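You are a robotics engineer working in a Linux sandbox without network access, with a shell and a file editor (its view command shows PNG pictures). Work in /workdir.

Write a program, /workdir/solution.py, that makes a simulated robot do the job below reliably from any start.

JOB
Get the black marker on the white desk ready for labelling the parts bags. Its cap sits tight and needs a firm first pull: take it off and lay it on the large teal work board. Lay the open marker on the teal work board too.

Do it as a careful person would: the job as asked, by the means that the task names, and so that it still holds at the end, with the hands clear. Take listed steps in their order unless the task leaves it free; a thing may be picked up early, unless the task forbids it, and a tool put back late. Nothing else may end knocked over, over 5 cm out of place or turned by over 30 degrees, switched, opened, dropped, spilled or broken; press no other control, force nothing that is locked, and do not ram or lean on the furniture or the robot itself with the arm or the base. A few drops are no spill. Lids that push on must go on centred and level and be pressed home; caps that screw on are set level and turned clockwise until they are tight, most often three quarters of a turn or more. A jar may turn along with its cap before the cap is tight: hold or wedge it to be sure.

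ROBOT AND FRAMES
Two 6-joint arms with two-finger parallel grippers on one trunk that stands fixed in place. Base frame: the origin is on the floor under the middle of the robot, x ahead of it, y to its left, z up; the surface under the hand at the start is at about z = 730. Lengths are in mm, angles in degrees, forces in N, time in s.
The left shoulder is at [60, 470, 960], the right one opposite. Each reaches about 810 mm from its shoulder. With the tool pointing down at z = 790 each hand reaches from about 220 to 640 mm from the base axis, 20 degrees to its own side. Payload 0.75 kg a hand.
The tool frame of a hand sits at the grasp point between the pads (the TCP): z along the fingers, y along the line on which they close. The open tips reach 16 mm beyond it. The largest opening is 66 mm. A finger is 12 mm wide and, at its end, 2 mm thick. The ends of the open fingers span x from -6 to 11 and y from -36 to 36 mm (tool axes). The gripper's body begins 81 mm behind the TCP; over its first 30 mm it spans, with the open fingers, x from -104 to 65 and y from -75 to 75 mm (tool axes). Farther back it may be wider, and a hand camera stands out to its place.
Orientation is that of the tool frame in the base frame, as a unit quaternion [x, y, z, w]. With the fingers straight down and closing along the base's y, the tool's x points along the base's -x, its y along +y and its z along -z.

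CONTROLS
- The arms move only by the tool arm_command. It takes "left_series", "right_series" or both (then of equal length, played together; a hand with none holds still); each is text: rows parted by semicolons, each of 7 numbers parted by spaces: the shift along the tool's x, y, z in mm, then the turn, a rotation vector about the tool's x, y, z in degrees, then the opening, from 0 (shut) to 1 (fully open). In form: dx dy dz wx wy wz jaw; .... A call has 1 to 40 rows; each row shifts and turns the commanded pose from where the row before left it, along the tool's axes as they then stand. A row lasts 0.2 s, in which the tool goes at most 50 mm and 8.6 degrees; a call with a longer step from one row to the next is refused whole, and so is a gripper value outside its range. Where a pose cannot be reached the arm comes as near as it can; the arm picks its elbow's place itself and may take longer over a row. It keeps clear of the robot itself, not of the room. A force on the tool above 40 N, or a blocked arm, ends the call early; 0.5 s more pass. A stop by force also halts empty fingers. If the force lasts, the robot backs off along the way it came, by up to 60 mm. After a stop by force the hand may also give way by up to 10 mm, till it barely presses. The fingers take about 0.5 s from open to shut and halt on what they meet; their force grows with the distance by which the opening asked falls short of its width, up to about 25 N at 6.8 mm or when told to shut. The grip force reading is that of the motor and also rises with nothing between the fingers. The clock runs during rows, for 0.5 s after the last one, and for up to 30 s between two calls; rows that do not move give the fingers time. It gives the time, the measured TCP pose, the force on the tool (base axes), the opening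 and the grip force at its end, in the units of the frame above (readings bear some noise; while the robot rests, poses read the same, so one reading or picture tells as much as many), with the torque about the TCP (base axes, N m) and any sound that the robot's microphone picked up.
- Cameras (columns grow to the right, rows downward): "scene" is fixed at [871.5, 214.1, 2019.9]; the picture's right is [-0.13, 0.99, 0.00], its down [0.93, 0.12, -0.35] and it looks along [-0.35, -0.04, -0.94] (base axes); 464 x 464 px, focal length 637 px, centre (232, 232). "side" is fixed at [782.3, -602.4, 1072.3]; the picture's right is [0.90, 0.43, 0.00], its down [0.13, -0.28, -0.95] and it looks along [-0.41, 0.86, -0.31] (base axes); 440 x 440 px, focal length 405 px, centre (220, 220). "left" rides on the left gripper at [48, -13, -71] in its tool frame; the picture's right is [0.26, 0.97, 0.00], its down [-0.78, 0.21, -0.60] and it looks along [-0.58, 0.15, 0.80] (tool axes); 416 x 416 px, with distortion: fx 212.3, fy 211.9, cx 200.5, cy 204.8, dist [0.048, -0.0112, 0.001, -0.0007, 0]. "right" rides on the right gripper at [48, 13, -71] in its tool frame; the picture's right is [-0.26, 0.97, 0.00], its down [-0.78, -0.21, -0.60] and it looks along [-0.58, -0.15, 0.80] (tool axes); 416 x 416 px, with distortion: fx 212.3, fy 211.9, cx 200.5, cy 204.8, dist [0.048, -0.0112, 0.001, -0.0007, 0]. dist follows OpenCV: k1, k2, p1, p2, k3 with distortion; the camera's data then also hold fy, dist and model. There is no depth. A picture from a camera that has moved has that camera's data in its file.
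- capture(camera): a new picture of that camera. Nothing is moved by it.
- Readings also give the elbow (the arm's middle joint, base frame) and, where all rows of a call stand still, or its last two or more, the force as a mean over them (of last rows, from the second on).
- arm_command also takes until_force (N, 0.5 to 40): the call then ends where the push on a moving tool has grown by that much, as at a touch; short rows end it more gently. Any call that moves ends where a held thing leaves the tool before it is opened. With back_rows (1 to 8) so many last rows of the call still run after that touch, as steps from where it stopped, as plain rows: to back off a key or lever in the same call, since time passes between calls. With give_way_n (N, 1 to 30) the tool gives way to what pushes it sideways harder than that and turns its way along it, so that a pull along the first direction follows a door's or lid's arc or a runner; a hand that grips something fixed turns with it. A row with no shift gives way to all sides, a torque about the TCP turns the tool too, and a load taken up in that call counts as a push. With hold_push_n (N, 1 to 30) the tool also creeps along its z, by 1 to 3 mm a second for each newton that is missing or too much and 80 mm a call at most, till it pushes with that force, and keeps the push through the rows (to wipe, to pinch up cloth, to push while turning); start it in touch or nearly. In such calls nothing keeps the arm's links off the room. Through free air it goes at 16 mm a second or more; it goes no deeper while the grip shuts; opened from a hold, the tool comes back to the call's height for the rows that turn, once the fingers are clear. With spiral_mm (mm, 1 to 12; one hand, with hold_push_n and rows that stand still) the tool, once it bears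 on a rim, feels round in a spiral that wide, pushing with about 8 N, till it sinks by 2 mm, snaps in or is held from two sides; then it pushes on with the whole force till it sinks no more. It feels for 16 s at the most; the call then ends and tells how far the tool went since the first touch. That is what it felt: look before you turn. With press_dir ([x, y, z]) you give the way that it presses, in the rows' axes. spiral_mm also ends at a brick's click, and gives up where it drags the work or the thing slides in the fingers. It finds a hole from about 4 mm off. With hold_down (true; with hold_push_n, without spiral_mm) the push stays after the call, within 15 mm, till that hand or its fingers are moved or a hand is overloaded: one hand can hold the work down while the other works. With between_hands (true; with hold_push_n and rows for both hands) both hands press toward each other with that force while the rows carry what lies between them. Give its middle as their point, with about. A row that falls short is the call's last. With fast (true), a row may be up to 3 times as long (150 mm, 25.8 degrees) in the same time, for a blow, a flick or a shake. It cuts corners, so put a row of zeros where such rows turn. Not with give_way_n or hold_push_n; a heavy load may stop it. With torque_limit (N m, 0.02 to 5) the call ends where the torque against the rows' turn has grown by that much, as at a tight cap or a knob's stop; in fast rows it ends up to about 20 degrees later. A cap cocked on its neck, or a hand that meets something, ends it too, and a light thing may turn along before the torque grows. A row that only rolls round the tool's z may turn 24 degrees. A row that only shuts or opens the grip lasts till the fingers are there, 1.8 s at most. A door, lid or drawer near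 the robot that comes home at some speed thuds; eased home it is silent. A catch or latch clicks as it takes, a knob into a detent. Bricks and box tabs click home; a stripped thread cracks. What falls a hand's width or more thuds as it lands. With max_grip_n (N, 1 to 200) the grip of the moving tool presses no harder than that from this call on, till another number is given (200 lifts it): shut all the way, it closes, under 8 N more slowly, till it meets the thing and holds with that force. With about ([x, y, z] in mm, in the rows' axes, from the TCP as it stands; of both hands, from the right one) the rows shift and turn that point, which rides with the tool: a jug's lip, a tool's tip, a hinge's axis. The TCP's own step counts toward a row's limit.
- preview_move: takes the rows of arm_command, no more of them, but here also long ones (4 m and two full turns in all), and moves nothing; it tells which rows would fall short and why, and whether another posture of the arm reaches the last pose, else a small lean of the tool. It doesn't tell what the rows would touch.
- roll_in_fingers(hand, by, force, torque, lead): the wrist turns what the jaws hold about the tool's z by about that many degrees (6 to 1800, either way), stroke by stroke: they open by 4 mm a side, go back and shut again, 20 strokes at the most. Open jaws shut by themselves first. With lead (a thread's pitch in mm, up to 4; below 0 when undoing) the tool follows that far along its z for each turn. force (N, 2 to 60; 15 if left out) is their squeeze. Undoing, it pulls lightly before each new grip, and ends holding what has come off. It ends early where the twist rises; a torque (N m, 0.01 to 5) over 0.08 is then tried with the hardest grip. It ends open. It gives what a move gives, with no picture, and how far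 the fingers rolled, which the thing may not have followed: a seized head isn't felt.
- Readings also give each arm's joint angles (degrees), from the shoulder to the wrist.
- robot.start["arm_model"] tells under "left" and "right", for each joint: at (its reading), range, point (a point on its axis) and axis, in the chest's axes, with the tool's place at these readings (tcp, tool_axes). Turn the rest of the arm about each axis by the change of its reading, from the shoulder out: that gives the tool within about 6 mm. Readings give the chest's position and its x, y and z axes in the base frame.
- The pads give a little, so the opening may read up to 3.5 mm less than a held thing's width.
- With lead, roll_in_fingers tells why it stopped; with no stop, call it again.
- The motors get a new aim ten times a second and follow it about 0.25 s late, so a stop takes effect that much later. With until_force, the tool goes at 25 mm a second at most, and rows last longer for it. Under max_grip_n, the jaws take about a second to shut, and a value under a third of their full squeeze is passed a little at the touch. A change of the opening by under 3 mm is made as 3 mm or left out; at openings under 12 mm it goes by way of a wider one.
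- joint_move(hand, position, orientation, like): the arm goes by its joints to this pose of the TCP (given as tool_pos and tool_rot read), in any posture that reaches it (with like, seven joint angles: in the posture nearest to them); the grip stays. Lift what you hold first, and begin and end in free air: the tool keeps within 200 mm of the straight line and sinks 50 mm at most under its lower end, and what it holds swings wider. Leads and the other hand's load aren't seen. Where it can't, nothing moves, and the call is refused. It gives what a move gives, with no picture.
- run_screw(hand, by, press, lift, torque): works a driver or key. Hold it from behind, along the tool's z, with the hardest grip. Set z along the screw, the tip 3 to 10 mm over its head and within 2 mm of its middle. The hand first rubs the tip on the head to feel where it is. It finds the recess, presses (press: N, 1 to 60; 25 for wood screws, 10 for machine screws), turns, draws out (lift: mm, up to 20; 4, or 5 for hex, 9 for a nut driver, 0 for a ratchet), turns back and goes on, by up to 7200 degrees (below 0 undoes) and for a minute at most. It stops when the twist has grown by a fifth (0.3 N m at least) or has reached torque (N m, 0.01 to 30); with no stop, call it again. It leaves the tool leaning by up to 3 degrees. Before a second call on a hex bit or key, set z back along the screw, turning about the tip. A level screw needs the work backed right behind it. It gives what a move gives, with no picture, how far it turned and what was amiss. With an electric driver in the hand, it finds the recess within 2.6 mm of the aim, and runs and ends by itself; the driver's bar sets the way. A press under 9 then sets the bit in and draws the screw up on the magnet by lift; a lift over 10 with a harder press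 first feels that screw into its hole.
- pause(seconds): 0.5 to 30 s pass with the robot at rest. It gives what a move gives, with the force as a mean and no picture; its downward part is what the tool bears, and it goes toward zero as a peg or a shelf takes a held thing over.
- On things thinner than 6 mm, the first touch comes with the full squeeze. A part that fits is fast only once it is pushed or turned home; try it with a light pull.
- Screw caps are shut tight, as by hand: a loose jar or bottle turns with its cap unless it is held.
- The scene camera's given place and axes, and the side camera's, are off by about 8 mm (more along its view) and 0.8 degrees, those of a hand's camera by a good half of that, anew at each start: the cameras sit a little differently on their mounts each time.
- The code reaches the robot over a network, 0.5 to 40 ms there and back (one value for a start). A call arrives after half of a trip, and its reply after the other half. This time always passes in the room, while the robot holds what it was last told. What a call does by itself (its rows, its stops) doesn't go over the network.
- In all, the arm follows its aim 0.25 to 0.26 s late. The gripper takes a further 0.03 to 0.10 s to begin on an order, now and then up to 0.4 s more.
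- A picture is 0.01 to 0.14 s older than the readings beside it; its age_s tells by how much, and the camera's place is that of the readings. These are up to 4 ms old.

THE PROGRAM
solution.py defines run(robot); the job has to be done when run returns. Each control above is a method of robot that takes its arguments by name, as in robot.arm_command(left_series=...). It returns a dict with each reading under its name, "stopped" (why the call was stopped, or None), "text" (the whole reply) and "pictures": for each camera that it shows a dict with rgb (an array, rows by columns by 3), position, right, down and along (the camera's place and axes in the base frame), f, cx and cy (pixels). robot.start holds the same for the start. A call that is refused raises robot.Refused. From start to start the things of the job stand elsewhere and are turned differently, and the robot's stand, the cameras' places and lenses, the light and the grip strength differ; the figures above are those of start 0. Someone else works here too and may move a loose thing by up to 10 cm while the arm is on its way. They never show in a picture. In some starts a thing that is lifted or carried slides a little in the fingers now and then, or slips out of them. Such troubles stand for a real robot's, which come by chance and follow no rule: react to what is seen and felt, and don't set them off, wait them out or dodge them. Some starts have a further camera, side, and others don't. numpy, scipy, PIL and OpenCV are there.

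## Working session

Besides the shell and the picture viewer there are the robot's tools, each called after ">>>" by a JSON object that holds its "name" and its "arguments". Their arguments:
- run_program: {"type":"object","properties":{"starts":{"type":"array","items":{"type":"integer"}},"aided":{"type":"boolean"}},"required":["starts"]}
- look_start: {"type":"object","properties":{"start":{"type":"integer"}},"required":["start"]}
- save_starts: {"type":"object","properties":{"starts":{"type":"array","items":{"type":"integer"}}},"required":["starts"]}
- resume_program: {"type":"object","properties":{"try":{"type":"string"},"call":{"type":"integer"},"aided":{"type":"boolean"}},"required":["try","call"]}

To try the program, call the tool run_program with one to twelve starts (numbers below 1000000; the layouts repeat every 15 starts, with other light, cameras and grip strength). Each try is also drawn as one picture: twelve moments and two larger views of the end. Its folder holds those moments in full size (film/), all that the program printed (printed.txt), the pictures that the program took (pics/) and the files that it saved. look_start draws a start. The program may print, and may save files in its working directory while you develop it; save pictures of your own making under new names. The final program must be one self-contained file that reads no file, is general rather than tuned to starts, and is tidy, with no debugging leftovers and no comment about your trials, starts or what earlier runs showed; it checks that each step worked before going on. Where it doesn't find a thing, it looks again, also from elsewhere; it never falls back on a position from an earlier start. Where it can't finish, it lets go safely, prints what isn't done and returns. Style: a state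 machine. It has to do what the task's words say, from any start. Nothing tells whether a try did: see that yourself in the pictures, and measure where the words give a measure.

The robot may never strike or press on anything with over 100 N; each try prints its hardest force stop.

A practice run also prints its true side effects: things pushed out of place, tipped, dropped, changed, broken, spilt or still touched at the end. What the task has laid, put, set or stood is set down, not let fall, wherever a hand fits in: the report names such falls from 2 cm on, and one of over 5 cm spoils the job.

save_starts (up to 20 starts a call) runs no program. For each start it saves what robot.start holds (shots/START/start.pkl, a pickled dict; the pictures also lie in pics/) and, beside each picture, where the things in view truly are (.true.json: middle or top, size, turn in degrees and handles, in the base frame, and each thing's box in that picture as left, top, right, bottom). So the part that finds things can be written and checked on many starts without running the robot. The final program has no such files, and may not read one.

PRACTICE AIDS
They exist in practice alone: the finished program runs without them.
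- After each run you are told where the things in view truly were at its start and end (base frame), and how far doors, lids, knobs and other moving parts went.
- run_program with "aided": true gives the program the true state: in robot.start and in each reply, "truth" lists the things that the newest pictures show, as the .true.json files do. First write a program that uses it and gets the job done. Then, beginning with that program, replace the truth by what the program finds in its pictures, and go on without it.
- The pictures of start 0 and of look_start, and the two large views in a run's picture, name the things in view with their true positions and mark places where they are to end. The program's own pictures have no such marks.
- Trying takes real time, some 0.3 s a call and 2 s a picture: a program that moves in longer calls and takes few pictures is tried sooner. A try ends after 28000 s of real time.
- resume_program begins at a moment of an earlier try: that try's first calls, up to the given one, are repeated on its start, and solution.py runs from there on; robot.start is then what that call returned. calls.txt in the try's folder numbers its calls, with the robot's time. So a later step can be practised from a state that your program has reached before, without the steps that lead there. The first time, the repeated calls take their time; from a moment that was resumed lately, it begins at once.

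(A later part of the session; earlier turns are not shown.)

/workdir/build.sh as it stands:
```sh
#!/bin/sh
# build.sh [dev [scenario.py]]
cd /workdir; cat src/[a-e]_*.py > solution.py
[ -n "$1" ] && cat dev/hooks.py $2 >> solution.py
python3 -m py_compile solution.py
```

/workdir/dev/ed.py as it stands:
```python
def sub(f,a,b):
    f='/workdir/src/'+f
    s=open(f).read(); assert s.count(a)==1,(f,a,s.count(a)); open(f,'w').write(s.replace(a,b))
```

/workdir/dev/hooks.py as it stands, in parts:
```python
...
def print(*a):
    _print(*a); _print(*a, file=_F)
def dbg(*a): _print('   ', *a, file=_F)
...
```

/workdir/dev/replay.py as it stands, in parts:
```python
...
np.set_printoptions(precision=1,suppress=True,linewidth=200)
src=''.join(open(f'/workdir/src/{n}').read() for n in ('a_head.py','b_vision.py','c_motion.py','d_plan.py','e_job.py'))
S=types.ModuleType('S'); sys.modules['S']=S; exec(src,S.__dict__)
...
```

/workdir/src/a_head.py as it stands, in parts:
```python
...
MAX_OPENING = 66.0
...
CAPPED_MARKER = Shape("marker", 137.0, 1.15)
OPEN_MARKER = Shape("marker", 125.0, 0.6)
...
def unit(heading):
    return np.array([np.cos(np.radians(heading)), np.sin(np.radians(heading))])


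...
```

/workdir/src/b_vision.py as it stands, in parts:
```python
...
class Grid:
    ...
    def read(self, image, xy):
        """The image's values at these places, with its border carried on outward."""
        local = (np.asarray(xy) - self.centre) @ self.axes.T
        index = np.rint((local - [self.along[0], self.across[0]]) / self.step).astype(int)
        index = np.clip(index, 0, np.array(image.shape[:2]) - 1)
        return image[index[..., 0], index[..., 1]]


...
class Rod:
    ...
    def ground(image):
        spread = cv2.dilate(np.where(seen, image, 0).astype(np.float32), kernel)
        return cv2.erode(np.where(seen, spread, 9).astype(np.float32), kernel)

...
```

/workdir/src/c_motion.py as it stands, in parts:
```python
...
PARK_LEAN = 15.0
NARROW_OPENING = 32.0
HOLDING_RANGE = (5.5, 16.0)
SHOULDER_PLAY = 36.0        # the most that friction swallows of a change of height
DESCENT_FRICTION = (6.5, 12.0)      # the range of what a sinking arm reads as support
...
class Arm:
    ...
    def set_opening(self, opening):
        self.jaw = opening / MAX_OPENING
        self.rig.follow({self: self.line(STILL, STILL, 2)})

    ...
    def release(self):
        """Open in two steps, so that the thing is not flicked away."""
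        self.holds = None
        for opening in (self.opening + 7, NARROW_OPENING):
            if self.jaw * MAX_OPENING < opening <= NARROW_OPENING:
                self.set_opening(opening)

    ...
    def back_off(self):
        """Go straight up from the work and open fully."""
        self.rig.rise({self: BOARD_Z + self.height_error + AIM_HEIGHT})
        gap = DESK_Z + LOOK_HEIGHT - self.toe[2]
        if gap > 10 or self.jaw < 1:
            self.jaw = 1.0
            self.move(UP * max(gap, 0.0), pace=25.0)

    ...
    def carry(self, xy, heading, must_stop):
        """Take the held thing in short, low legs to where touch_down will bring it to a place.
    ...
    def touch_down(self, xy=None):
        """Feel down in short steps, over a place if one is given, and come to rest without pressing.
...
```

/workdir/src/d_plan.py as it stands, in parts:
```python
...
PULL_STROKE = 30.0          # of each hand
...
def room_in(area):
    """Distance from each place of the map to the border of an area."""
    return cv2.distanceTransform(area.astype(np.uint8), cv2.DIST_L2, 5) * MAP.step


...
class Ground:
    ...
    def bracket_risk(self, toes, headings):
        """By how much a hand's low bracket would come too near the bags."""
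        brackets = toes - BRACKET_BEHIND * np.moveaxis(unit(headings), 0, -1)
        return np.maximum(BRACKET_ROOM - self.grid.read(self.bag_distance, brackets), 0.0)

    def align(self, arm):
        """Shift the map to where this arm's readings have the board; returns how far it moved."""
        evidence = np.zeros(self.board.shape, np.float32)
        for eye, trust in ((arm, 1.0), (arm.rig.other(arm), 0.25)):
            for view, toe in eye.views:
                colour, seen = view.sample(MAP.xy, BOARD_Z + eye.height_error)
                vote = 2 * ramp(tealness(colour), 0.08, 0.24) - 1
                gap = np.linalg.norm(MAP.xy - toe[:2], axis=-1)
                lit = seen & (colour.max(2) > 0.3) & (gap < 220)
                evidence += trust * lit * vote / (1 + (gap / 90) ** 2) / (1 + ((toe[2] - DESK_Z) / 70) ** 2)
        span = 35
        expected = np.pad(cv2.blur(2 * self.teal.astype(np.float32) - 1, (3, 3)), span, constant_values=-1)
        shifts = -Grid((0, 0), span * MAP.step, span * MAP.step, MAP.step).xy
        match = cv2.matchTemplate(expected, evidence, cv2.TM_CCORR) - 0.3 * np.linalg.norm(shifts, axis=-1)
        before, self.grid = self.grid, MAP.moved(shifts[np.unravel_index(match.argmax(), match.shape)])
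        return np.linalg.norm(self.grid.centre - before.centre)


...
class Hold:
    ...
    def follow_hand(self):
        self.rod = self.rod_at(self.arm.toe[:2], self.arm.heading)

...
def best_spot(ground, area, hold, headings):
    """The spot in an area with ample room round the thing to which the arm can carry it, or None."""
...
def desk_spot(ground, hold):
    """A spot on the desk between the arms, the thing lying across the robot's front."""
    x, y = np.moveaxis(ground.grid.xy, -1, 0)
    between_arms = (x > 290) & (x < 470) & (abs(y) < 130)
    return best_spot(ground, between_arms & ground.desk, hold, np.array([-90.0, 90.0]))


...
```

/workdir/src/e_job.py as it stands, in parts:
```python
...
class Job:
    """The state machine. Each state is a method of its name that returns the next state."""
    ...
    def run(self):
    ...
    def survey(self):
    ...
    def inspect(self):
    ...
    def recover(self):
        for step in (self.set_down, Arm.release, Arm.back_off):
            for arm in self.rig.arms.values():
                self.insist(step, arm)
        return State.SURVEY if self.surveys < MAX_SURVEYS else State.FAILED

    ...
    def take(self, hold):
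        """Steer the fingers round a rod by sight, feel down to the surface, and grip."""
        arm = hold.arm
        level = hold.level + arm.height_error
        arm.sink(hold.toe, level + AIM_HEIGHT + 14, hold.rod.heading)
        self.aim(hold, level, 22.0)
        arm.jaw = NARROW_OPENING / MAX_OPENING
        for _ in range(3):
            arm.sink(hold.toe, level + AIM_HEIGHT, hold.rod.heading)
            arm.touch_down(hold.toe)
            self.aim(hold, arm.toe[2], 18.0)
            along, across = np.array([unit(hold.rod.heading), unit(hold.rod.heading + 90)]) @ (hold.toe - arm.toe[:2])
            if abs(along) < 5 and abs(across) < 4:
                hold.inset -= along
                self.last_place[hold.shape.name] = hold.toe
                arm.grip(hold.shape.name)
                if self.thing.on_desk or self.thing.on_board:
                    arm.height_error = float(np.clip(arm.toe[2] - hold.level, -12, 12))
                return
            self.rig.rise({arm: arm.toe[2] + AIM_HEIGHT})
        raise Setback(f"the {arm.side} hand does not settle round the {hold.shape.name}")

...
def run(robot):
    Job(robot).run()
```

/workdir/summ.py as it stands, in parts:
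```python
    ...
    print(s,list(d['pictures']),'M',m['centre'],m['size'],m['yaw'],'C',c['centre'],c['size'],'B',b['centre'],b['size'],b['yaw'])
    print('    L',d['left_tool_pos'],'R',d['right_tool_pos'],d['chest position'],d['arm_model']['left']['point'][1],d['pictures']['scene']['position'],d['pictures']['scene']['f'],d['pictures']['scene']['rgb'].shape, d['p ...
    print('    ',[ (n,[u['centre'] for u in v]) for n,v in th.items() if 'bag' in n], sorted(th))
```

```bash
cd /workdir && python3 - <<'E'
import json,glob
for d in sorted(glob.glob('/workdir/shots/*'),key=lambda s:int(s.split('/')[-1]))[:15]:
    f=glob.glob(d+'/pics/*scene*.true.json')
    t=json.load(open(f[0]))
    t=t if isinstance(t,list) else t.get('things',t)
    print(d.split('/')[-1],[ [v for k,v in x.items() if k not in('name','box','size')] for x in t if x['name'] in('black marker','work board')])
E
```

```text
0 [[[391.0, 14.0, 735.0], 0.0, 90, [728.0, 742.0]], [[617.0, 199.0, 736.0], -92.0, 0, [730.0, 742.0]]]
1 [[[391.0, 14.0, 735.0], 0.0, 90, [728.0, 742.0]], [[637.0, 194.0, 736.0], 89.0, 0, [730.0, 742.0]]]
2 [[[391.0, 14.0, 735.0], 0.0, 90, [728.0, 742.0]], [[613.0, 196.0, 736.0], -90.0, 0, [730.0, 742.0]]]
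3 [[[441.0, -36.0, 735.0], 0.0, 90, [728.0, 742.0]], [[668.0, 136.0, 736.0], 94.0, 0, [730.0, 742.0]]]
4 [[[441.0, 14.0, 735.0], 0.0, 90, [728.0, 742.0]], [[688.0, 178.0, 736.0], 89.0, 0, [730.0, 742.0]]]
5 [[[391.0, 64.0, 735.0], 0.0, 90, [728.0, 742.0]], [[638.0, 228.0, 736.0], 89.0, 0, [730.0, 742.0]]]
6 [[[391.0, 14.0, 735.0], 0.0, 90, [728.0, 742.0]], [[638.0, 178.0, 736.0], 89.0, 0, [730.0, 742.0]]]
7 [[[441.0, 14.0, 735.0], 0.0, 90, [728.0, 742.0]], [[688.0, 178.0, 736.0], 89.0, 0, [730.0, 742.0]]]
8 [[[391.0, 64.0, 735.0], 0.0, 90, [728.0, 742.0]], [[638.0, 228.0, 736.0], 89.0, 0, [730.0, 742.0]]]
9 [[[391.0, 14.0, 735.0], 0.0, 90, [728.0, 742.0]], [[638.0, 178.0, 736.0], 89.0, 0, [730.0, 742.0]]]
10 [[[391.0, 64.0, 735.0], 0.0, 90, [728.0, 742.0]], [[638.0, 228.0, 736.0], 89.0, 0, [730.0, 742.0]]]
11 [[[391.0, 14.0, 735.0], 0.0, 90, [728.0, 742.0]], [[638.0, 178.0, 736.0], 89.0, 0, [730.0, 742.0]]]
12 [[[391.0, 14.0, 735.0], 0.0, 90, [728.0, 742.0]], [[638.0, 178.0, 736.0], 89.0, 0, [730.0, 742.0]]]
13 [[[391.0, 14.0, 735.0], 0.0, 90, [728.0, 742.0]], [[638.0, 178.0, 736.0], 89.0, 0, [730.0, 742.0]]]
14 [[[391.0, 14.0, 735.0], 0.0, 90, [728.0, 742.0]], [[638.0, 178.0, 736.0], 89.0, 0, [730.0, 742.0]]]
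```

```bash
cd /workdir && cat > dev/s_place.py <<'E'

def scenario(robot):
    job = Job(robot)
    job.survey(); job.inspect()
    hold = job.holds[0]; hold.shape = CAPPED_MARKER; arm = hold.arm
    job.take(hold); hold.follow_hand()
    c = hold.rod.centre
    key = int(round(robot.start['right_tool_pos'][0] * 10))
    dbg('key', key)
    shift, h = CASES.get(key, CASES[None])
    centre = c + shift
    toe = centre - (137 / 2 - hold.inset) * unit(h)
    arm.carry(toe, h, lambda: False); arm.touch_down(); arm.release(); arm.back_off()
    print('--- placed', centre, h)
    j2 = Job(robot); j2.rig = job.rig
    for a in j2.rig.arms.values():
        a.height_error = 0.0
    j2.run()
E
python3 - <<'E'
import pickle
cases={6:((-50,-85),90),9:((-10,98),90),11:((-35,-30),45),12:((-40,0),135),13:((40,-10),90),14:((98,0),80)}
out={None:((0,0),90)}
for s,c in cases.items():
    st=pickle.load(open(f'/workdir/shots/{s}/start.pkl','rb'))
    out[int(round(st['right_tool_pos'][0]*10))]=c
print(out)
open('/workdir/dev/s_place.py','a').write('CASES = '+repr(out)+'\n')
E
./build.sh dev dev/s_place.py
```

```text
{None: ((0, 0), 90), 3998: ((-50, -85), 90), 3409: ((-10, 98), 90), 2840: ((-35, -30), 45), 3493: ((-40, 0), 135), 3387: ((40, -10), 90), 2856: ((98, 0), 80)}
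```

>>> {"name": "run_program", "arguments": {"starts": [6,9,11,12,13,14]}}

```text
start 6: the program ran to its end; ended at 179 s after 219 calls; force stops 0; side effects: none; picture: runs/014_start6/film.png
truly, at the start (base frame, mm): black marker middle [391.0, 14.0, 735.0], turned 0.0 degrees; work board middle [638.0, 178.0, 736.0], turned 89.0 degrees; open plastic bag middle [500.0, 355.0, 789.0]; small plastic bag middle [508.0, 248.0, 744.0]; remote back cover middle [530.0, -135.0, 742.0], turned 170.0 degrees; car remote middle [537.0, -136.0, 735.0], turned 170.0 degrees; small plastic bag middle [513.0, 165.0, 744.0]; remote back cover middle [560.0, -225.0, 742.0], turned -170.0 degrees; car remote middle [567.0, -224.0, 735.0], turned -170.0 degrees; marker cap middle [391.0, 72.0, 736.0], turned 0.0 degrees; remote back cover middle [625.0, -115.0, 742.0], turned 94.0 degrees; new remote shell middle [625.0, -122.0, 735.0], turned 94.0 degrees; coin cell middle [492.0, -365.0, 736.0], turned -90.0 degrees; plastic job tag middle [632.0, -230.0, 731.0], turned -94.0 degrees; bag of spare parts middle [700.0, 328.0, 772.0]; coin cell middle [489.0, -395.0, 736.0], turned -90.0 degrees
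truly, at the end (base frame, mm): black marker middle [533.0, 41.0, 747.0], turned -28.0 degrees; work board middle [640.0, 180.0, 736.0], turned 89.0 degrees; open plastic bag middle [501.0, 356.0, 789.0]; coin cell middle [492.0, -365.0, 736.0], turned -90.0 degrees; small plastic bag middle [509.0, 250.0, 744.0]; coin cell middle [489.0, -395.0, 736.0], turned -90.0 degrees; cell tray middle [490.0, -395.0, 733.0], turned 90.0 degrees; small plastic bag middle [514.0, 166.0, 744.0]; remote back cover middle [560.0, -225.0, 742.0], turned -170.0 degrees; car remote middle [567.0, -224.0, 735.0], turned -170.0 degrees; remote back cover middle [530.0, -135.0, 742.0], turned 170.0 degrees; car remote middle [537.0, -136.0, 735.0], turned 170.0 degrees; signal tester button middle [636.0, -325.0, 755.0], slid to -0.0 (shut 0.0, open 2.0); signal tester middle [630.0, -325.0, 741.0], turned -90.0 degrees; cell tester middle [615.0, -415.0, 742.0], turned -90.0 degrees; plastic job tag middle [632.0, -230.0, 731.0], turned -94.0 degrees
truly, parts that move: signal tester button slides from 0 (shut) to 2 (open) mm: -0 at the start, -0 to -0 on the way, -0 at the end
--- placed [341.8 -65.4] 90
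SURVEY
INSPECT
GRIP_BARREL
GRIP_CAP
PULL
LAY_CAP
LAY_MARKER
SURVEY
Done: the cap and the open marker lie on the work board.

start 9: the program ran to its end; ended at 184 s after 216 calls; force stops 0; side effects: none; picture: runs/014_start9/film.png
truly, at the start (base frame, mm): black marker middle [391.0, 14.0, 735.0], turned 0.0 degrees; work board middle [638.0, 178.0, 736.0], turned 89.0 degrees; open plastic bag middle [500.0, 355.0, 789.0]; marker cap middle [391.0, 72.0, 736.0], turned 0.0 degrees; small plastic bag middle [508.0, 248.0, 744.0]; remote back cover middle [530.0, -135.0, 742.0], turned 170.0 degrees; small plastic bag middle [513.0, 165.0, 744.0]; car remote middle [537.0, -136.0, 735.0], turned 170.0 degrees; remote back cover middle [560.0, -225.0, 742.0], turned -170.0 degrees; car remote middle [567.0, -224.0, 735.0], turned -170.0 degrees; remote back cover middle [625.0, -115.0, 742.0], turned 94.0 degrees; new remote shell middle [625.0, -122.0, 735.0], turned 94.0 degrees; coin cell middle [492.0, -365.0, 736.0], turned -90.0 degrees; plastic job tag middle [632.0, -230.0, 731.0], turned -94.0 degrees; bag of spare parts middle [700.0, 328.0, 772.0]; coin cell middle [489.0, -395.0, 736.0], turned -90.0 degrees
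truly, at the end (base frame, mm): black marker middle [516.0, 34.0, 747.0], turned -30.0 degrees; work board middle [638.0, 178.0, 736.0], turned 89.0 degrees; open plastic bag middle [500.0, 355.0, 789.0]; small plastic bag middle [508.0, 248.0, 744.0]; coin cell middle [492.0, -365.0, 736.0], turned -90.0 degrees; coin cell middle [489.0, -395.0, 736.0], turned -90.0 degrees; cell tray middle [490.0, -395.0, 733.0], turned 90.0 degrees; coin cell middle [492.0, -425.0, 736.0], turned -90.0 degrees; small plastic bag middle [513.0, 165.0, 744.0]; remote back cover middle [560.0, -225.0, 742.0], turned -170.0 degrees; car remote middle [567.0, -224.0, 735.0], turned -170.0 degrees; remote back cover middle [530.0, -135.0, 742.0], turned 170.0 degrees; car remote middle [537.0, -136.0, 735.0], turned 170.0 degrees; signal tester button middle [636.0, -325.0, 755.0], slid to -0.0 (shut 0.0, open 2.0); signal tester middle [630.0, -325.0, 741.0], turned -90.0 degrees; cell tester button middle [621.0, -415.0, 755.0], slid to -0.0 (shut 0.0, open 2.0)
truly, parts that move: signal tester button slides from 0 (shut) to 2 (open) mm: -0 at the start, -0 to -0 on the way, -0 at the end; cell tester button slides from 0 (shut) to 2 (open) mm: -0 at the start, -0 to -0 on the way, -0 at the end
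--- placed [365.1 124.2] 90
SURVEY
INSPECT
GRIP_BARREL
GRIP_CAP
PULL
LAY_CAP
LAY_MARKER
SURVEY
Done: the cap and the open marker lie on the work board.

start 11: the program ran to its end; ended at 62 s after 70 calls; force stops 0; side effects: marker is still touched; picture: runs/014_start11/film.png
truly, at the start (base frame, mm): black marker middle [391.0, 14.0, 735.0], turned 0.0 degrees; work board middle [638.0, 178.0, 736.0], turned 89.0 degrees; open plastic bag middle [500.0, 355.0, 789.0]; small plastic bag middle [508.0, 248.0, 744.0]; marker cap middle [391.0, 72.0, 736.0], turned 0.0 degrees; small plastic bag middle [513.0, 165.0, 744.0]; bag of spare parts middle [700.0, 328.0, 772.0]; remote back cover middle [530.0, -135.0, 742.0], turned 170.0 degrees; car remote middle [537.0, -136.0, 735.0], turned 170.0 degrees; remote back cover middle [560.0, -225.0, 742.0], turned -170.0 degrees; car remote middle [567.0, -224.0, 735.0], turned -170.0 degrees; remote back cover middle [625.0, -115.0, 742.0], turned 94.0 degrees; new remote shell middle [625.0, -122.0, 735.0], turned 94.0 degrees; coin cell middle [492.0, -365.0, 736.0], turned -90.0 degrees
truly, at the end (base frame, mm): black marker middle [372.0, -14.0, 770.0], turned -35.0 degrees; work board middle [638.0, 178.0, 736.0], turned 89.0 degrees; marker cap middle [411.0, 29.0, 773.0], turned -35.0 degrees; remote back cover middle [530.0, -135.0, 742.0], turned 170.0 degrees; open plastic bag middle [500.0, 355.0, 789.0]; car remote middle [537.0, -136.0, 735.0], turned 170.0 degrees; small plastic bag middle [508.0, 248.0, 744.0]; small plastic bag middle [513.0, 165.0, 744.0]; remote back cover middle [560.0, -225.0, 742.0], turned -170.0 degrees; car remote middle [567.0, -224.0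, 735.0], turned -170.0 degrees; remote back cover middle [625.0, -115.0, 742.0], turned 94.0 degrees; new remote shell middle [625.0, -122.0, 735.0], turned 94.0 degrees; plastic job tag middle [632.0, -230.0, 731.0], turned -94.0 degrees; coin cell middle [492.0, -365.0, 736.0], turned -90.0 degrees; coin cell middle [489.0, -395.0, 736.0], turned -90.0 degrees; cell tray middle [490.0, -395.0, 733.0], turned 90.0 degrees
truly, parts that move: signal tester button slides from 0 (shut) to 2 (open) mm: -0 at the start, -0 to -0 on the way, -0 at the end
Traceback (most recent call last):
  File "solution.py", line 1201, in run
    if 'scenario' in globals(): scenario(p)
                                ~~~~~~~~^^^
  File "solution.py", line 1219, in scenario
    arm.carry(toe, h, lambda: False); arm.touch_down(); arm.release(); arm.back_off()
    ~~~~~~~~~^^^^^^^^^^^^^^^^^^^^^^^
  File "solution.py", line 620, in carry
    raise Setback(f"the {self.side} hand does not get to its place")
<run_path>.Setback: the right hand does not get to its place

start 12: the program ran to its end; ended at 289 s after 351 calls; force stops 0; side effects: none; picture: runs/014_start12/film.png
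truly, at the start (base frame, mm): black marker middle [391.0, 14.0, 735.0], turned 0.0 degrees; work board middle [638.0, 178.0, 736.0], turned 89.0 degrees; marker cap middle [391.0, 72.0, 736.0], turned 0.0 degrees; open plastic bag middle [500.0, 355.0, 789.0]; small plastic bag middle [508.0, 248.0, 744.0]; small plastic bag middle [513.0, 165.0, 744.0]; remote back cover middle [530.0, -135.0, 742.0], turned 170.0 degrees; car remote middle [537.0, -136.0, 735.0], turned 170.0 degrees; remote back cover middle [560.0, -225.0, 742.0], turned -170.0 degrees; car remote middle [567.0, -224.0, 735.0], turned -170.0 degrees; remote back cover middle [625.0, -115.0, 742.0], turned 94.0 degrees; new remote shell middle [625.0, -122.0, 735.0], turned 94.0 degrees; plastic job tag middle [632.0, -230.0, 731.0], turned -94.0 degrees; bag of spare parts middle [700.0, 328.0, 772.0]; coin cell middle [492.0, -365.0, 736.0], turned -90.0 degrees; coin cell middle [489.0, -395.0, 736.0], turned -90.0 degrees
truly, at the end (base frame, mm): black marker middle [508.0, 36.0, 747.0], turned -19.0 degrees; work board middle [635.0, 178.0, 736.0], turned 88.0 degrees; open plastic bag middle [499.0, 356.0, 789.0]; coin cell middle [492.0, -365.0, 736.0], turned -90.0 degrees; small plastic bag middle [506.0, 249.0, 744.0]; cell tray middle [490.0, -395.0, 733.0], turned 90.0 degrees; small plastic bag middle [511.0, 166.0, 744.0]; remote back cover middle [560.0, -225.0, 742.0], turned -170.0 degrees; car remote middle [567.0, -224.0, 735.0], turned -170.0 degrees; remote back cover middle [530.0, -135.0, 742.0], turned 170.0 degrees; car remote middle [537.0, -136.0, 735.0], turned 170.0 degrees; signal tester button middle [636.0, -325.0, 755.0], slid to -0.0 (shut 0.0, open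 2.0); signal tester middle [630.0, -325.0, 741.0], turned -90.0 degrees; cell tester middle [615.0, -415.0, 742.0], turned -90.0 degrees; plastic job tag middle [632.0, -230.0, 731.0], turned -94.0 degrees; remote shell middle [557.0, -519.0, 741.0], turned 176.0 degrees
truly, parts that move: signal tester button slides from 0 (shut) to 2 (open) mm: -0 at the start, -0 to -0 on the way, -0 at the end
--- placed [357.2  15.1] 135
SURVEY
INSPECT
MOVE_THING
SURVEY
INSPECT
GRIP_BARREL
GRIP_CAP
PULL
LAY_CAP
LAY_MARKER
SURVEY
Done: the cap and the open marker lie on the work board.

start 13: the program ran to its end; ended at 431 s after 527 calls; force stops 0; side effects: none; picture: runs/014_start13/film.png
truly, at the start (base frame, mm): black marker middle [391.0, 14.0, 735.0], turned 0.0 degrees; work board middle [638.0, 178.0, 736.0], turned 89.0 degrees; open plastic bag middle [500.0, 355.0, 789.0]; small plastic bag middle [508.0, 248.0, 744.0]; small plastic bag middle [513.0, 165.0, 744.0]; marker cap middle [391.0, 72.0, 736.0], turned 0.0 degrees; remote back cover middle [530.0, -135.0, 742.0], turned 170.0 degrees; car remote middle [537.0, -136.0, 735.0], turned 170.0 degrees; remote back cover middle [560.0, -225.0, 742.0], turned -170.0 degrees; car remote middle [567.0, -224.0, 735.0], turned -170.0 degrees; bag of spare parts middle [700.0, 328.0, 772.0]; remote back cover middle [625.0, -115.0, 742.0], turned 94.0 degrees; new remote shell middle [625.0, -122.0, 735.0], turned 94.0 degrees; coin cell middle [492.0, -365.0, 736.0], turned -90.0 degrees; plastic job tag middle [632.0, -230.0, 731.0], turned -94.0 degrees; cell tray middle [490.0, -395.0, 733.0], turned 90.0 degrees
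truly, at the end (base frame, mm): black marker middle [529.0, 43.0, 747.0], turned -31.0 degrees; work board middle [638.0, 178.0, 736.0], turned 89.0 degrees; open plastic bag middle [500.0, 355.0, 789.0]; small plastic bag middle [508.0, 248.0, 744.0]; coin cell middle [492.0, -365.0, 736.0], turned -90.0 degrees; cell tray middle [490.0, -395.0, 733.0], turned 90.0 degrees; small plastic bag middle [513.0, 164.0, 744.0]; remote back cover middle [560.0, -225.0, 742.0], turned -170.0 degrees; car remote middle [567.0, -224.0, 735.0], turned -170.0 degrees; marker cap middle [490.0, 97.0, 748.0], turned 22.0 degrees; remote back cover middle [530.0, -135.0, 742.0], turned 170.0 degrees; car remote middle [537.0, -136.0, 735.0], turned 170.0 degrees; signal tester button middle [636.0, -325.0, 755.0], slid to -0.0 (shut 0.0, open 2.0); signal tester middle [630.0, -325.0, 741.0], turned -90.0 degrees; cell tester middle [615.0, -415.0, 742.0], turned -90.0 degrees; plastic job tag middle [632.0, -230.0, 731.0], turned -94.0 degrees
truly, parts that move: signal tester button slides from 0 (shut) to 2 (open) mm: -0 at the start, -0 to -0 on the way, -0 at the end
--- placed [429.    9.6] 90
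SURVEY
INSPECT
MOVE_THING
SURVEY
INSPECT
MOVE_THING
SURVEY
INSPECT
MOVE_THING
SURVEY
INSPECT
MOVE_THING
SURVEY
INSPECT
MOVE_THING
SURVEY
INSPECT
GRIP_BARREL
GRIP_CAP
PULL
LAY_CAP
LAY_MARKER
SURVEY
Done: the cap and the open marker lie on the work board.

start 14: the program ran to its end; ended at 408 s after 504 calls; force stops 0; side effects: none; picture: runs/014_start14/film.png
truly, at the start (base frame, mm): black marker middle [391.0, 14.0, 735.0], turned 0.0 degrees; work board middle [638.0, 178.0, 736.0], turned 89.0 degrees; marker cap middle [391.0, 72.0, 736.0], turned 0.0 degrees; open plastic bag middle [500.0, 355.0, 789.0]; small plastic bag middle [508.0, 248.0, 744.0]; small plastic bag middle [513.0, 165.0, 744.0]; remote back cover middle [530.0, -135.0, 742.0], turned 170.0 degrees; car remote middle [537.0, -136.0, 735.0], turned 170.0 degrees; remote back cover middle [560.0, -225.0, 742.0], turned -170.0 degrees; car remote middle [567.0, -224.0, 735.0], turned -170.0 degrees; remote back cover middle [625.0, -115.0, 742.0], turned 94.0 degrees; new remote shell middle [625.0, -122.0, 735.0], turned 94.0 degrees; coin cell middle [492.0, -365.0, 736.0], turned -90.0 degrees; bag of spare parts middle [700.0, 328.0, 772.0]; plastic job tag middle [632.0, -230.0, 731.0], turned -94.0 degrees; coin cell middle [489.0, -395.0, 736.0], turned -90.0 degrees
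truly, at the end (base frame, mm): black marker middle [526.0, 52.0, 747.0], turned -34.0 degrees; work board middle [640.0, 181.0, 736.0], turned 89.0 degrees; open plastic bag middle [501.0, 357.0, 789.0]; small plastic bag middle [509.0, 250.0, 744.0]; coin cell middle [492.0, -365.0, 736.0], turned -90.0 degrees; coin cell middle [489.0, -395.0, 736.0], turned -90.0 degrees; cell tray middle [490.0, -395.0, 733.0], turned 90.0 degrees; coin cell middle [492.0, -425.0, 736.0], turned -90.0 degrees; small plastic bag middle [514.0, 167.0, 744.0]; remote back cover middle [560.0, -225.0, 742.0], turned -170.0 degrees; car remote middle [567.0, -224.0, 735.0], turned -170.0 degrees; remote back cover middle [530.0, -135.0, 742.0], turned 170.0 degrees; marker cap middle [493.0, 88.0, 748.0], turned 17.0 degrees; car remote middle [537.0, -136.0, 735.0], turned 170.0 degrees; signal tester button middle [636.0, -325.0, 755.0], slid to -0.0 (shut 0.0, open 2.0); signal tester middle [630.0, -325.0, 741.0], turned -90.0 degrees
truly, parts that move: signal tester button slides from 0 (shut) to 2 (open) mm: -0 at the start, -0 to -0 on the way, -0 at the end
--- placed [485.9  20.6] 80
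SURVEY
INSPECT
MOVE_THING
SURVEY
INSPECT
MOVE_THING
SURVEY
INSPECT
MOVE_THING
SURVEY
INSPECT
MOVE_THING
SURVEY
INSPECT
MOVE_THING
SURVEY
INSPECT
GRIP_BARREL
GRIP_CAP
PULL
LAY_CAP
LAY_MARKER
SURVEY
Done: the cap and the open marker lie on the work board.
```

```bash
cd /workdir && for s in 13 14; do grep -v '^    #' runs/014_start$s/trace.txt | grep -v 'align\|aim\|camera_off' | sed -n '/placed/,/GRIP_CAP/p' | sed 's/Shape(name=.marker., length=137.0, flare=1.15)//; s/ew=.*share/share/' | cut -c1-130 | head -42; done
```

```text
--- placed [429.    9.6] 90
SURVEY
    > find_thing  [c=[414.1   6.8] h=86.9 L=138.0 w=9.9 share=0.00 misfit=0.15 (1.0s)
INSPECT
    > best_spot ('left', 35.0, Spot(toe=array([412.,  28.]), heading=-90.0, merit=23.522588332857737)) (0.1s)
    > best_spot ('left', 20.0, Spot(toe=array([412.,  28.]), heading=-90.0, merit=23.522588332857737)) (0.1s)
    > best_spot ('right', 35.0, Spot(toe=array([412., -38.]), heading=89.99999999999999, merit=31.820214899557353)) (0.1s)
    > best_spot ('right', 20.0, Spot(toe=array([412., -38.]), heading=89.99999999999999, merit=31.820214899557353)) (0.1s)
    > find_thing  [c=[431.1   7.6] h=89.2 L=135.0 w=9.7 share=0.00 misfit=0.19 (0.2s)
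MOVE_THING
    > best_spot ('right', 35.0, Spot(toe=array([420., -34.]), heading=90.00000000000001, merit=31.80468162355178)) (0.1s)
    > find_thing  [c=[422.8  -0.4] h=89.4 L=134.0 w=9.4 share=0.00 misfit=0.24 (0.1s)
SURVEY
    > find_thing  [c=[405.8   0.8] h=87.4 L=137.0 w=10.0 share=0.00 misfit=0.24 (0.8s)
INSPECT
    > best_spot ('left', 35.0, Spot(toe=array([406.,  22.]), heading=-90.00000000000001, merit=27.450680081035532)) (0.1s)
    > best_spot ('left', 20.0, Spot(toe=array([406.,  22.]), heading=-90.00000000000001, merit=27.450680081035532)) (0.1s)
    > best_spot ('right', 35.0, Spot(toe=array([406., -44.]), heading=90.0, merit=31.8031174461045)) (0.1s)
    > best_spot ('right', 20.0, Spot(toe=array([406., -44.]), heading=90.0, merit=31.8031174461045)) (0.1s)
    > find_thing  [c=[422.5   0.8] h=89.7 L=135.0 w=9.7 share=0.00 misfit=0.23 (0.2s)
MOVE_THING
    > best_spot ('right', 35.0, Spot(toe=array([420., -42.]), heading=90.0, merit=31.87789446881494)) (0.1s)
    > find_thing  [c=[424.4  -2.4] h=88.7 L=135.0 w=9.5 share=0.00 misfit=0.19 (0.1s)
SURVEY
    > find_thing  [c=[407.3  -1.2] h=86.6 L=137.5 w=9.8 share=0.00 misfit=0.16 (0.7s)
INSPECT
    > best_spot ('left', 35.0, Spot(toe=array([406.,  22.]), heading=-89.99999999999999, merit=25.78117770850887)) (0.1s)
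    > best_spot ('left', 20.0, Spot(toe=array([406.,  22.]), heading=-89.99999999999999, merit=25.78117770850887)) (0.1s)
    > best_spot ('right', 35.0, Spot(toe=array([406., -44.]), heading=90.0, merit=31.823242756247428)) (0.1s)
    > best_spot ('right', 20.0, Spot(toe=array([406., -44.]), heading=90.0, merit=31.823242756247428)) (0.1s)
    > find_thing  [c=[423.8  -1.2] h=88.9 L=135.5 w=9.7 share=0.00 misfit=0.20 (0.2s)
MOVE_THING
    > best_spot ('right', 35.0, Spot(toe=array([418., -42.]), heading=89.99999999999999, merit=31.903279139284773)) (0.1s)
    > find_thing  [c=[423.3  -6.7] h=88.2 L=135.0 w=9.5 share=0.00 misfit=0.16 (0.1s)
SURVEY
    > find_thing  [c=[406.4  -6.4] h=86.0 L=137.5 w=9.9 share=0.00 misfit=0.13 (0.7s)
INSPECT
    > best_spot ('left', 35.0, Spot(toe=array([406.,  16.]), heading=-89.99999999999999, merit=25.77923189506453)) (0.1s)
    > best_spot ('left', 20.0, Spot(toe=array([406.,  16.]), heading=-89.99999999999999, merit=25.77923189506453)) (0.1s)
    > best_spot ('right', 35.0, Spot(toe=array([406., -50.]), heading=90.00000000000001, merit=31.756021805307633)) (0.1s)
    > best_spot ('right', 20.0, Spot(toe=array([406., -50.]), heading=90.00000000000001, merit=31.756021805307633)) (0.1s)
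    > find_thing  [c=[423.1  -5.9] h=88.3 L=135.0 w=9.6 share=0.00 misfit=0.18 (0.2s)
--- placed [485.9  20.6] 80
SURVEY
    > find_thing  [c=[490.6  30. ] h=75.8 L=134.0 w=11.3 share=0.88 misfit=0.81 (1.0s)
INSPECT
    > best_spot ('left', 35.0, Spot(toe=array([364.,  52.]), heading=-90.0, merit=-4.120155562151147)) (0.1s)
    > best_spot ('left', 20.0, Spot(toe=array([364.,  52.]), heading=-90.0, merit=-4.120155562151147)) (0.1s)
    > best_spot ('right', 35.0, Spot(toe=array([424., -14.]), heading=89.99999999999999, merit=29.7321118988343)) (0.1s)
    > best_spot ('right', 20.0, Spot(toe=array([424., -14.]), heading=89.99999999999999, merit=29.7321118988343)) (0.1s)
    > find_thing  [c=[492.1  18.3] h=-100.1 L=136.0 w=11.6 share=0.90 misfit=0.39 (0.2s)
    > best_spot ('left', 35.0, Spot(toe=array([378.,  58.]), heading=-89.99999999999999, merit=-2.209423565394264)) (0.1s)
    > best_spot ('left', 20.0, Spot(toe=array([378.,  58.]), heading=-89.99999999999999, merit=-2.209423565394264)) (0.1s)
    > best_spot ('right', 35.0, Spot(toe=array([426.,  -2.]), heading=90.0, merit=29.72605660458803)) (0.1s)
    > best_spot ('right', 20.0, Spot(toe=array([426.,  -2.]), heading=90.0, merit=29.72605660458803)) (0.1s)
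    > find_thing  [c=[494.7  15.9] h=-99.8 L=136.5 w=11.7 share=0.90 misfit=0.37 (0.2s)
MOVE_THING
    > best_spot ('right', 35.0, Spot(toe=array([426.,  -4.]), heading=90.0, merit=29.773483379622807)) (0.1s)
    > find_thing  [c=[425.4  17.5] h=90.1 L=140.0 w=10.4 share=0.00 misfit=0.25 (0.1s)
SURVEY
    > find_thing  [c=[424.3  30. ] h=84.9 L=135.5 w=9.3 share=0.00 misfit=0.18 (0.9s)
INSPECT
    > best_spot ('left', 35.0, Spot(toe=array([424.,  52.]), heading=-90.0, merit=24.756659018601493)) (0.1s)
    > best_spot ('left', 20.0, Spot(toe=array([424.,  52.]), heading=-90.0, merit=24.756659018601493)) (0.1s)
    > best_spot ('right', 35.0, Spot(toe=array([418., -14.]), heading=89.99999999999999, merit=31.688800528925313)) (0.1s)
    > best_spot ('right', 20.0, Spot(toe=array([418., -14.]), heading=89.99999999999999, merit=31.688800528925313)) (0.1s)
    > find_thing  [c=[424.9  19. ] h=89.7 L=136.0 w=10.1 share=0.00 misfit=0.18 (0.1s)
MOVE_THING
    > best_spot ('right', 35.0, Spot(toe=array([424., -26.]), heading=90.00000000000001, merit=31.934597308807707)) (0.1s)
    > find_thing  [c=[419.2  11.3] h=90.6 L=137.5 w=10.2 share=0.00 misfit=0.18 (0.1s)
SURVEY
    > find_thing  [c=[420.2  24.5] h=84.9 L=135.0 w=9.7 share=0.00 misfit=0.29 (0.8s)
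INSPECT
    > best_spot ('left', 35.0, Spot(toe=array([424.,  46.]), heading=-90.00000000000001, merit=25.896684302776965)) (0.1s)
    > best_spot ('left', 20.0, Spot(toe=array([424.,  46.]), heading=-90.00000000000001, merit=25.896684302776965)) (0.1s)
    > best_spot ('right', 35.0, Spot(toe=array([418., -14.]), heading=90.0, merit=31.699166128187063)) (0.1s)
    > best_spot ('right', 20.0, Spot(toe=array([418., -14.]), heading=90.0, merit=31.699166128187063)) (0.1s)
    > find_thing  [c=[420.3  12.2] h=90.3 L=135.0 w=10.0 share=0.00 misfit=0.23 (0.1s)
MOVE_THING
    > best_spot ('right', 35.0, Spot(toe=array([416., -32.]), heading=90.00000000000001, merit=31.974168083958244)) (0.1s)
    > find_thing  [c=[413.8   7. ] h=90.2 L=137.5 w=10.2 share=0.00 misfit=0.16 (0.1s)
SURVEY
    > find_thing  [c=[414.1  19.9] h=84.6 L=135.0 w=10.1 share=0.00 misfit=0.41 (0.9s)
INSPECT
```

```bash
cd /workdir && python3 - <<'E'
import sys; sys.path.insert(0,'/workdir/dev')
from ed import sub
sub('d_plan.py','''    """A spot on the desk between the arms, the thing lying across the robot's front."""
    x, y = np.moveaxis(ground.grid.xy, -1, 0)
    between_arms = (x > 290) & (x < 470) & (abs(y) < 130)
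    return best_spot(ground, between_arms & ground.desk, hold, np.array([-90.0, 90.0]))
''','''    """A spot on the desk where both hands have room, the thing lying across the robot's front."""
    xy, headings = ground.grid.xy, np.array([-90.0, 90.0])
    area = ground.desk & (xy[..., 0] > 290) & (xy[..., 0] < 470) & (abs(xy[..., 1]) < 130)
    for heading in headings:
        area &= ground.bracket_risk(xy - PULL_STROKE * unit(heading), heading) == 0
    return best_spot(ground, area, hold, headings)
''')
sub('d_plan.py','''    def align(self, arm):
''','''    def opening_at(self, toe):
        """How wide the fingers may be at a place on the desk to stay off the board's edge."""
        return float(np.clip(2 * (self.grid.read(room_in(~self.teal), toe) - 12), SNUG_OPENING, NARROW_OPENING))

    def align(self, arm):
''')
sub('c_motion.py','''NARROW_OPENING = 32.0
''','''NARROW_OPENING = 32.0
SNUG_OPENING = 18.0
''')
sub('e_job.py','''        arm.jaw = NARROW_OPENING / MAX_OPENING
''','''        arm.jaw = (NARROW_OPENING if self.thing.on_board else self.ground.opening_at(hold.toe)) / MAX_OPENING
''')
E
cat > dev/s_drop.py <<'E'

def scenario(robot):
    job = Job(robot)
    job.marker_shapes = (OPEN_MARKER,)
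    L, R = job.rig.arms['left'], job.rig.arms['right']
    for a in (L, R):
        a.jaw = 0.0 if a.opening < 14 else a.opening / 66
    drop = L if L.opening < 14 else R
    if drop is L: R.holds = 'marker'
    job.last_place = {"marker": R.toe[:2], "cap": L.toe[:2] if drop is L else np.array([490., 80.])}
    dbg('drop at', drop.toe, drop.heading)
    try:
        drop.set_opening(20)
    except Setback as e:
        print(e)
    job.recover()
    job.run()
E
./build.sh dev dev/s_drop.py; sed -n '/^LAY_CAP/,/^SURVEY/p' runs/013_start15/trace.txt | grep -v capture | cut -c1-100 | awk '/d=\[ ?1[0-9]\./ || /LAY/'
```

```text
LAY_CAP
    #70 l t=59.2 d=[19.1 -4.9  0.6] toe=[418.7  97.8 755. ] h=-86.0 ln=38.4 rl=0.4 F=[-12.    7.2   
    #71 l t=60.2 d=[18.  -4.8  3.3] toe=[437.   91.7 757.5] h=-77.1 ln=38.9 rl=0.4 F=[-6.6  5.7  5.2
    #72 l t=61.1 d=[18.  -5.5  1.1] toe=[456.8  84.8 759.4] h=-69.2 ln=39.3 rl=-0.1 F=[-9.3  7.7  8.
    #73 l t=62.2 d=[18.2 -6.  -1. ] toe=[475.3  78.5 758.6] h=-60.4 ln=38.9 rl=0.3 F=[-8.5  8.4  5.3
LAY_MARKER
    #104 r t=85.8 d=[16.5 11.1  2. ] toe=[414.5 -45.2 758.1] h=87.6 ln=38.7 rl=-0.1 F=[-13.3  -9.9  
    #106 r t=86.8 d=[15.8 11.1  2.2] toe=[429.1 -33.5 759.9] h=81.4 ln=39.1 rl=-0.7 F=[-11.4 -11.7  
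    #108 r t=88.1 d=[15.7 11.2  0.7] toe=[447.2 -20.3 761. ] h=76.0 ln=39.0 rl=0.2 F=[-6.5 -7.4  6.7
    #110 r t=89.1 d=[15.9 11.4 -0.7] toe=[462.   -9.2 758.8] h=70.5 ln=38.9 rl=0.0 F=[-12.  -11.2   
    #112 r t=90.0 d=[15.8 11.5  1.5] toe=[477.9   2.4 760.3] h=64.8 ln=38.7 rl=-0.4 F=[-12.  -13.2  
    #114 r t=91.0 d=[15.6 11.8  0.2] toe=[493.4  14.5 759.8] h=59.8 ln=38.9 rl=0.3 F=[-13.7 -13.9   
    #116 r t=91.9 d=[15.7 12.   0.7] toe=[510.7  28.1 760.6] h=54.7 ln=39.3 rl=0.3 F=[-18.4 -18.2   
```

```bash
cd /workdir && grep -n "opening_at\|SNUG_OPENING\|def sags\|def paint_over\|def scenario" solution.py && ls runs | tail -8 && grep -n '#10[0-9]\|#6[89]\|#7[0-2]' runs/013_start15/trace.txt | cut -c1-110 && sed -n '68,72p;104,109p' runs/013_start15/calls.txt | cut -c1-80
```

```text
329:SNUG_OPENING = 18.0
707:def paint_over(view, thing):
762:    def opening_at(self, toe):
764:        return float(np.clip(2 * (self.grid.read(room_in(~self.teal), toe) - 12), SNUG_OPENING, NARROW_OPENING))
809:    def sags(self):
1117:        arm.jaw = (NARROW_OPENING if self.thing.on_board else self.ground.opening_at(hold.toe)) / MAX_OPENING
1215:def scenario(robot):
013_start32
013_start33
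014_start11
014_start12
014_start13
014_start14
014_start6
014_start9
105:    #68 l t=57.5 d=[-1.3  0.9 -4. ] toe=[404.6 101.8 758.7] h=-94.8 ln=37.7 rl=-3.5 F=[ 1.5 -0.4  3.9] w=1
106:    #69 l t=58.3 d=[-1.3  0.9 -4. ] toe=[404.1 101.8 756.8] h=-94.8 ln=37.8 rl=-3.4 F=[ 0.8 -0.2  5.3] w=1
107:    #70 l t=59.2 d=[19.1 -4.9  0.6] toe=[418.7  97.8 755. ] h=-86.0 ln=38.4 rl=0.4 F=[-12.    7.2   5.1] w
108:    #71 l t=60.2 d=[18.  -4.8  3.3] toe=[437.   91.7 757.5] h=-77.1 ln=38.9 rl=0.4 F=[-6.6  5.7  5.2] w=10
109:    #72 l t=61.1 d=[18.  -5.5  1.1] toe=[456.8  84.8 759.4] h=-69.2 ln=39.3 rl=-0.1 F=[-9.3  7.7  8. ] w=1
143:    #100 r t=83.4 d=[-1.1 -0.9 -4. ] toe=[403.1 -53.4 761.8] h=93.8 ln=38.2 rl=3.1 F=[-0.6  1.3  1.5] w=8.
144:    #101 r t=84.2 d=[-1.1 -0.9 -4. ] toe=[402.9 -53.4 761.9] h=93.7 ln=38.4 rl=2.9 F=[-4.2 -2.8  3.9] w=8.
145:    #102 r t=84.8 d=[-1.1 -0.9 -3.9] toe=[401.8 -54.7 757.8] h=93.4 ln=37.9 rl=2.6 F=[-4.8 -3.5  4.9] w=8.
147:    #104 r t=85.8 d=[16.5 11.1  2. ] toe=[414.5 -45.2 758.1] h=87.6 ln=38.7 rl=-0.1 F=[-13.3  -9.9   6. ] 
149:    #106 r t=86.8 d=[15.8 11.1  2.2] toe=[429.1 -33.5 759.9] h=81.4 ln=39.1 rl=-0.7 F=[-11.4 -11.7   5.8] 
151:    #108 r t=88.1 d=[15.7 11.2  0.7] toe=[447.2 -20.3 761. ] h=76.0 ln=39.0 rl=0.2 F=[-6.5 -7.4  6.7] w=8.
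68 57.5 s arm_command
69 58.3 s arm_command
70 59.2 s arm_command
71 60.2 s arm_command
72 61.1 s arm_command
104 85.8 s arm_command
105 85.8 s capture
106 86.8 s arm_command
107 86.8 s capture
108 88.1 s arm_command
109 88.1 s capture
```

>>> {"name": "resume_program", "arguments": {"try": "013_start15", "call": 71}}

```text
start 15: the program ran to its end; ended at 189 s after 154 calls; force stops 0; side effects: none; picture: runs/015_start15/film.png
truly, at the start (base frame, mm): black marker middle [391.0, 14.0, 735.0], turned 0.0 degrees; work board middle [617.0, 199.0, 736.0], turned -92.0 degrees; open plastic bag middle [499.0, 345.0, 789.0]; small plastic bag middle [508.0, 245.0, 744.0]; small plastic bag middle [513.0, 162.0, 744.0]; marker cap middle [391.0, 72.0, 736.0], turned 0.0 degrees; bag of spare parts middle [700.0, 325.0, 772.0]; remote back cover middle [530.0, -135.0, 742.0], turned 170.0 degrees; car remote middle [537.0, -136.0, 735.0], turned 170.0 degrees; remote back cover middle [560.0, -225.0, 742.0], turned -170.0 degrees; car remote middle [567.0, -224.0, 735.0], turned -170.0 degrees; remote back cover middle [625.0, -115.0, 742.0], turned 94.0 degrees; new remote shell middle [625.0, -122.0, 735.0], turned 94.0 degrees; coin cell middle [492.0, -365.0, 736.0], turned -90.0 degrees
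truly, at the end (base frame, mm): black marker middle [536.0, 50.0, 747.0], turned -40.0 degrees; work board middle [617.0, 199.0, 736.0], turned -92.0 degrees; open plastic bag middle [499.0, 345.0, 789.0]; small plastic bag middle [508.0, 245.0, 744.0]; small plastic bag middle [513.0, 162.0, 744.0]; remote back cover middle [560.0, -225.0, 742.0], turned -170.0 degrees; car remote middle [567.0, -224.0, 735.0], turned -170.0 degrees; remote back cover middle [530.0, -135.0, 742.0], turned 170.0 degrees; car remote middle [537.0, -136.0, 735.0], turned 170.0 degrees; marker cap middle [472.0, 60.0, 748.0], turned -179.0 degrees; signal tester button middle [636.0, -325.0, 755.0], slid to -0.0 (shut 0.0, open 2.0); signal tester middle [630.0, -325.0, 741.0], turned -90.0 degrees; plastic job tag middle [632.0, -230.0, 731.0], turned -94.0 degrees; remote back cover middle [625.0, -115.0, 742.0], turned 94.0 degrees; new remote shell middle [625.0, -122.0, 735.0], turned 94.0 degrees; bag of spare parts middle [700.0, 325.0, 772.0]
truly, parts that move: signal tester button slides from 0 (shut) to 2 (open) mm: -0 at the start, -0 to -0 on the way, -0 at the end
SURVEY
INSPECT
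MOVE_THING
SURVEY
INSPECT
MOVE_THING
SURVEY
Done: the cap and the open marker lie on the work board.
```

>>> {"name": "resume_program", "arguments": {"try": "013_start15", "call": 104}}

```text
start 15: the program ran to its end; ended at 222 s after 145 calls; force stops 0; side effects: none; picture: runs/016_start15/film.png
truly, at the start (base frame, mm): black marker middle [391.0, 14.0, 735.0], turned 0.0 degrees; work board middle [617.0, 199.0, 736.0], turned -92.0 degrees; open plastic bag middle [499.0, 345.0, 789.0]; small plastic bag middle [508.0, 245.0, 744.0]; small plastic bag middle [513.0, 162.0, 744.0]; marker cap middle [391.0, 72.0, 736.0], turned 0.0 degrees; bag of spare parts middle [700.0, 325.0, 772.0]; remote back cover middle [530.0, -135.0, 742.0], turned 170.0 degrees; car remote middle [537.0, -136.0, 735.0], turned 170.0 degrees; remote back cover middle [560.0, -225.0, 742.0], turned -170.0 degrees; car remote middle [567.0, -224.0, 735.0], turned -170.0 degrees; remote back cover middle [625.0, -115.0, 742.0], turned 94.0 degrees; new remote shell middle [625.0, -122.0, 735.0], turned 94.0 degrees; coin cell middle [492.0, -365.0, 736.0], turned -90.0 degrees
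truly, at the end (base frame, mm): black marker middle [531.0, 53.0, 747.0], turned 155.0 degrees; work board middle [618.0, 200.0, 736.0], turned -92.0 degrees; open plastic bag middle [499.0, 346.0, 789.0]; small plastic bag middle [508.0, 246.0, 744.0]; small plastic bag middle [513.0, 162.0, 744.0]; remote back cover middle [560.0, -225.0, 742.0], turned -170.0 degrees; car remote middle [567.0, -224.0, 735.0], turned -170.0 degrees; remote back cover middle [530.0, -135.0, 742.0], turned 170.0 degrees; marker cap middle [483.0, 82.0, 748.0], turned 34.0 degrees; car remote middle [537.0, -136.0, 735.0], turned 170.0 degrees; signal tester button middle [636.0, -325.0, 755.0], slid to -0.0 (shut 0.0, open 2.0); signal tester middle [630.0, -325.0, 741.0], turned -90.0 degrees; plastic job tag middle [632.0, -230.0, 731.0], turned -94.0 degrees; remote back cover middle [625.0, -115.0, 742.0], turned 94.0 degrees; new remote shell middle [625.0, -122.0, 735.0], turned 94.0 degrees; bag of spare parts middle [700.0, 325.0, 772.0]
truly, parts that move: signal tester button slides from 0 (shut) to 2 (open) mm: -0 at the start, -0 to -0 on the way, -0 at the end
SURVEY
INSPECT
MOVE_THING
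Setback: the marker left the right hand
RECOVER
SURVEY
INSPECT
MOVE_THING
Setback: the marker left the right hand
RECOVER
SURVEY
INSPECT
MOVE_THING
Setback: the marker left the right hand
RECOVER
SURVEY
Done: the cap and the open marker lie on the work board.
```

>>> {"name": "resume_program", "arguments": {"try": "013_start15", "call": 106}}

```text
start 15: the program ran to its end; ended at 228 s after 171 calls; force stops 0; side effects: none; picture: runs/017_start15/film.png
truly, at the start (base frame, mm): black marker middle [391.0, 14.0, 735.0], turned 0.0 degrees; work board middle [617.0, 199.0, 736.0], turned -92.0 degrees; open plastic bag middle [499.0, 345.0, 789.0]; small plastic bag middle [508.0, 245.0, 744.0]; small plastic bag middle [513.0, 162.0, 744.0]; marker cap middle [391.0, 72.0, 736.0], turned 0.0 degrees; bag of spare parts middle [700.0, 325.0, 772.0]; remote back cover middle [530.0, -135.0, 742.0], turned 170.0 degrees; car remote middle [537.0, -136.0, 735.0], turned 170.0 degrees; remote back cover middle [560.0, -225.0, 742.0], turned -170.0 degrees; car remote middle [567.0, -224.0, 735.0], turned -170.0 degrees; remote back cover middle [625.0, -115.0, 742.0], turned 94.0 degrees; new remote shell middle [625.0, -122.0, 735.0], turned 94.0 degrees; coin cell middle [492.0, -365.0, 736.0], turned -90.0 degrees
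truly, at the end (base frame, mm): black marker middle [572.0, 61.0, 747.0], turned 148.0 degrees; work board middle [617.0, 200.0, 736.0], turned -92.0 degrees; open plastic bag middle [499.0, 346.0, 789.0]; small plastic bag middle [508.0, 246.0, 744.0]; small plastic bag middle [513.0, 162.0, 744.0]; remote back cover middle [560.0, -225.0, 742.0], turned -170.0 degrees; car remote middle [567.0, -224.0, 735.0], turned -170.0 degrees; marker cap middle [482.0, 82.0, 748.0], turned 33.0 degrees; remote back cover middle [530.0, -135.0, 742.0], turned 170.0 degrees; car remote middle [537.0, -136.0, 735.0], turned 170.0 degrees; signal tester button middle [636.0, -325.0, 755.0], slid to -0.0 (shut 0.0, open 2.0); signal tester middle [630.0, -325.0, 741.0], turned -90.0 degrees; plastic job tag middle [632.0, -230.0, 731.0], turned -94.0 degrees; remote back cover middle [625.0, -115.0, 742.0], turned 94.0 degrees; new remote shell middle [625.0, -122.0, 735.0], turned 94.0 degrees; plastic job tag middle [679.0, -218.0, 731.0], turned -87.0 degrees
truly, parts that move: signal tester button slides from 0 (shut) to 2 (open) mm: -0 at the start, -0 to -0 on the way, -0 at the end
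SURVEY
INSPECT
MOVE_THING
Setback: the marker is not where it was
RECOVER
SURVEY
INSPECT
MOVE_THING
SURVEY
Done: the cap and the open marker lie on the work board.
```

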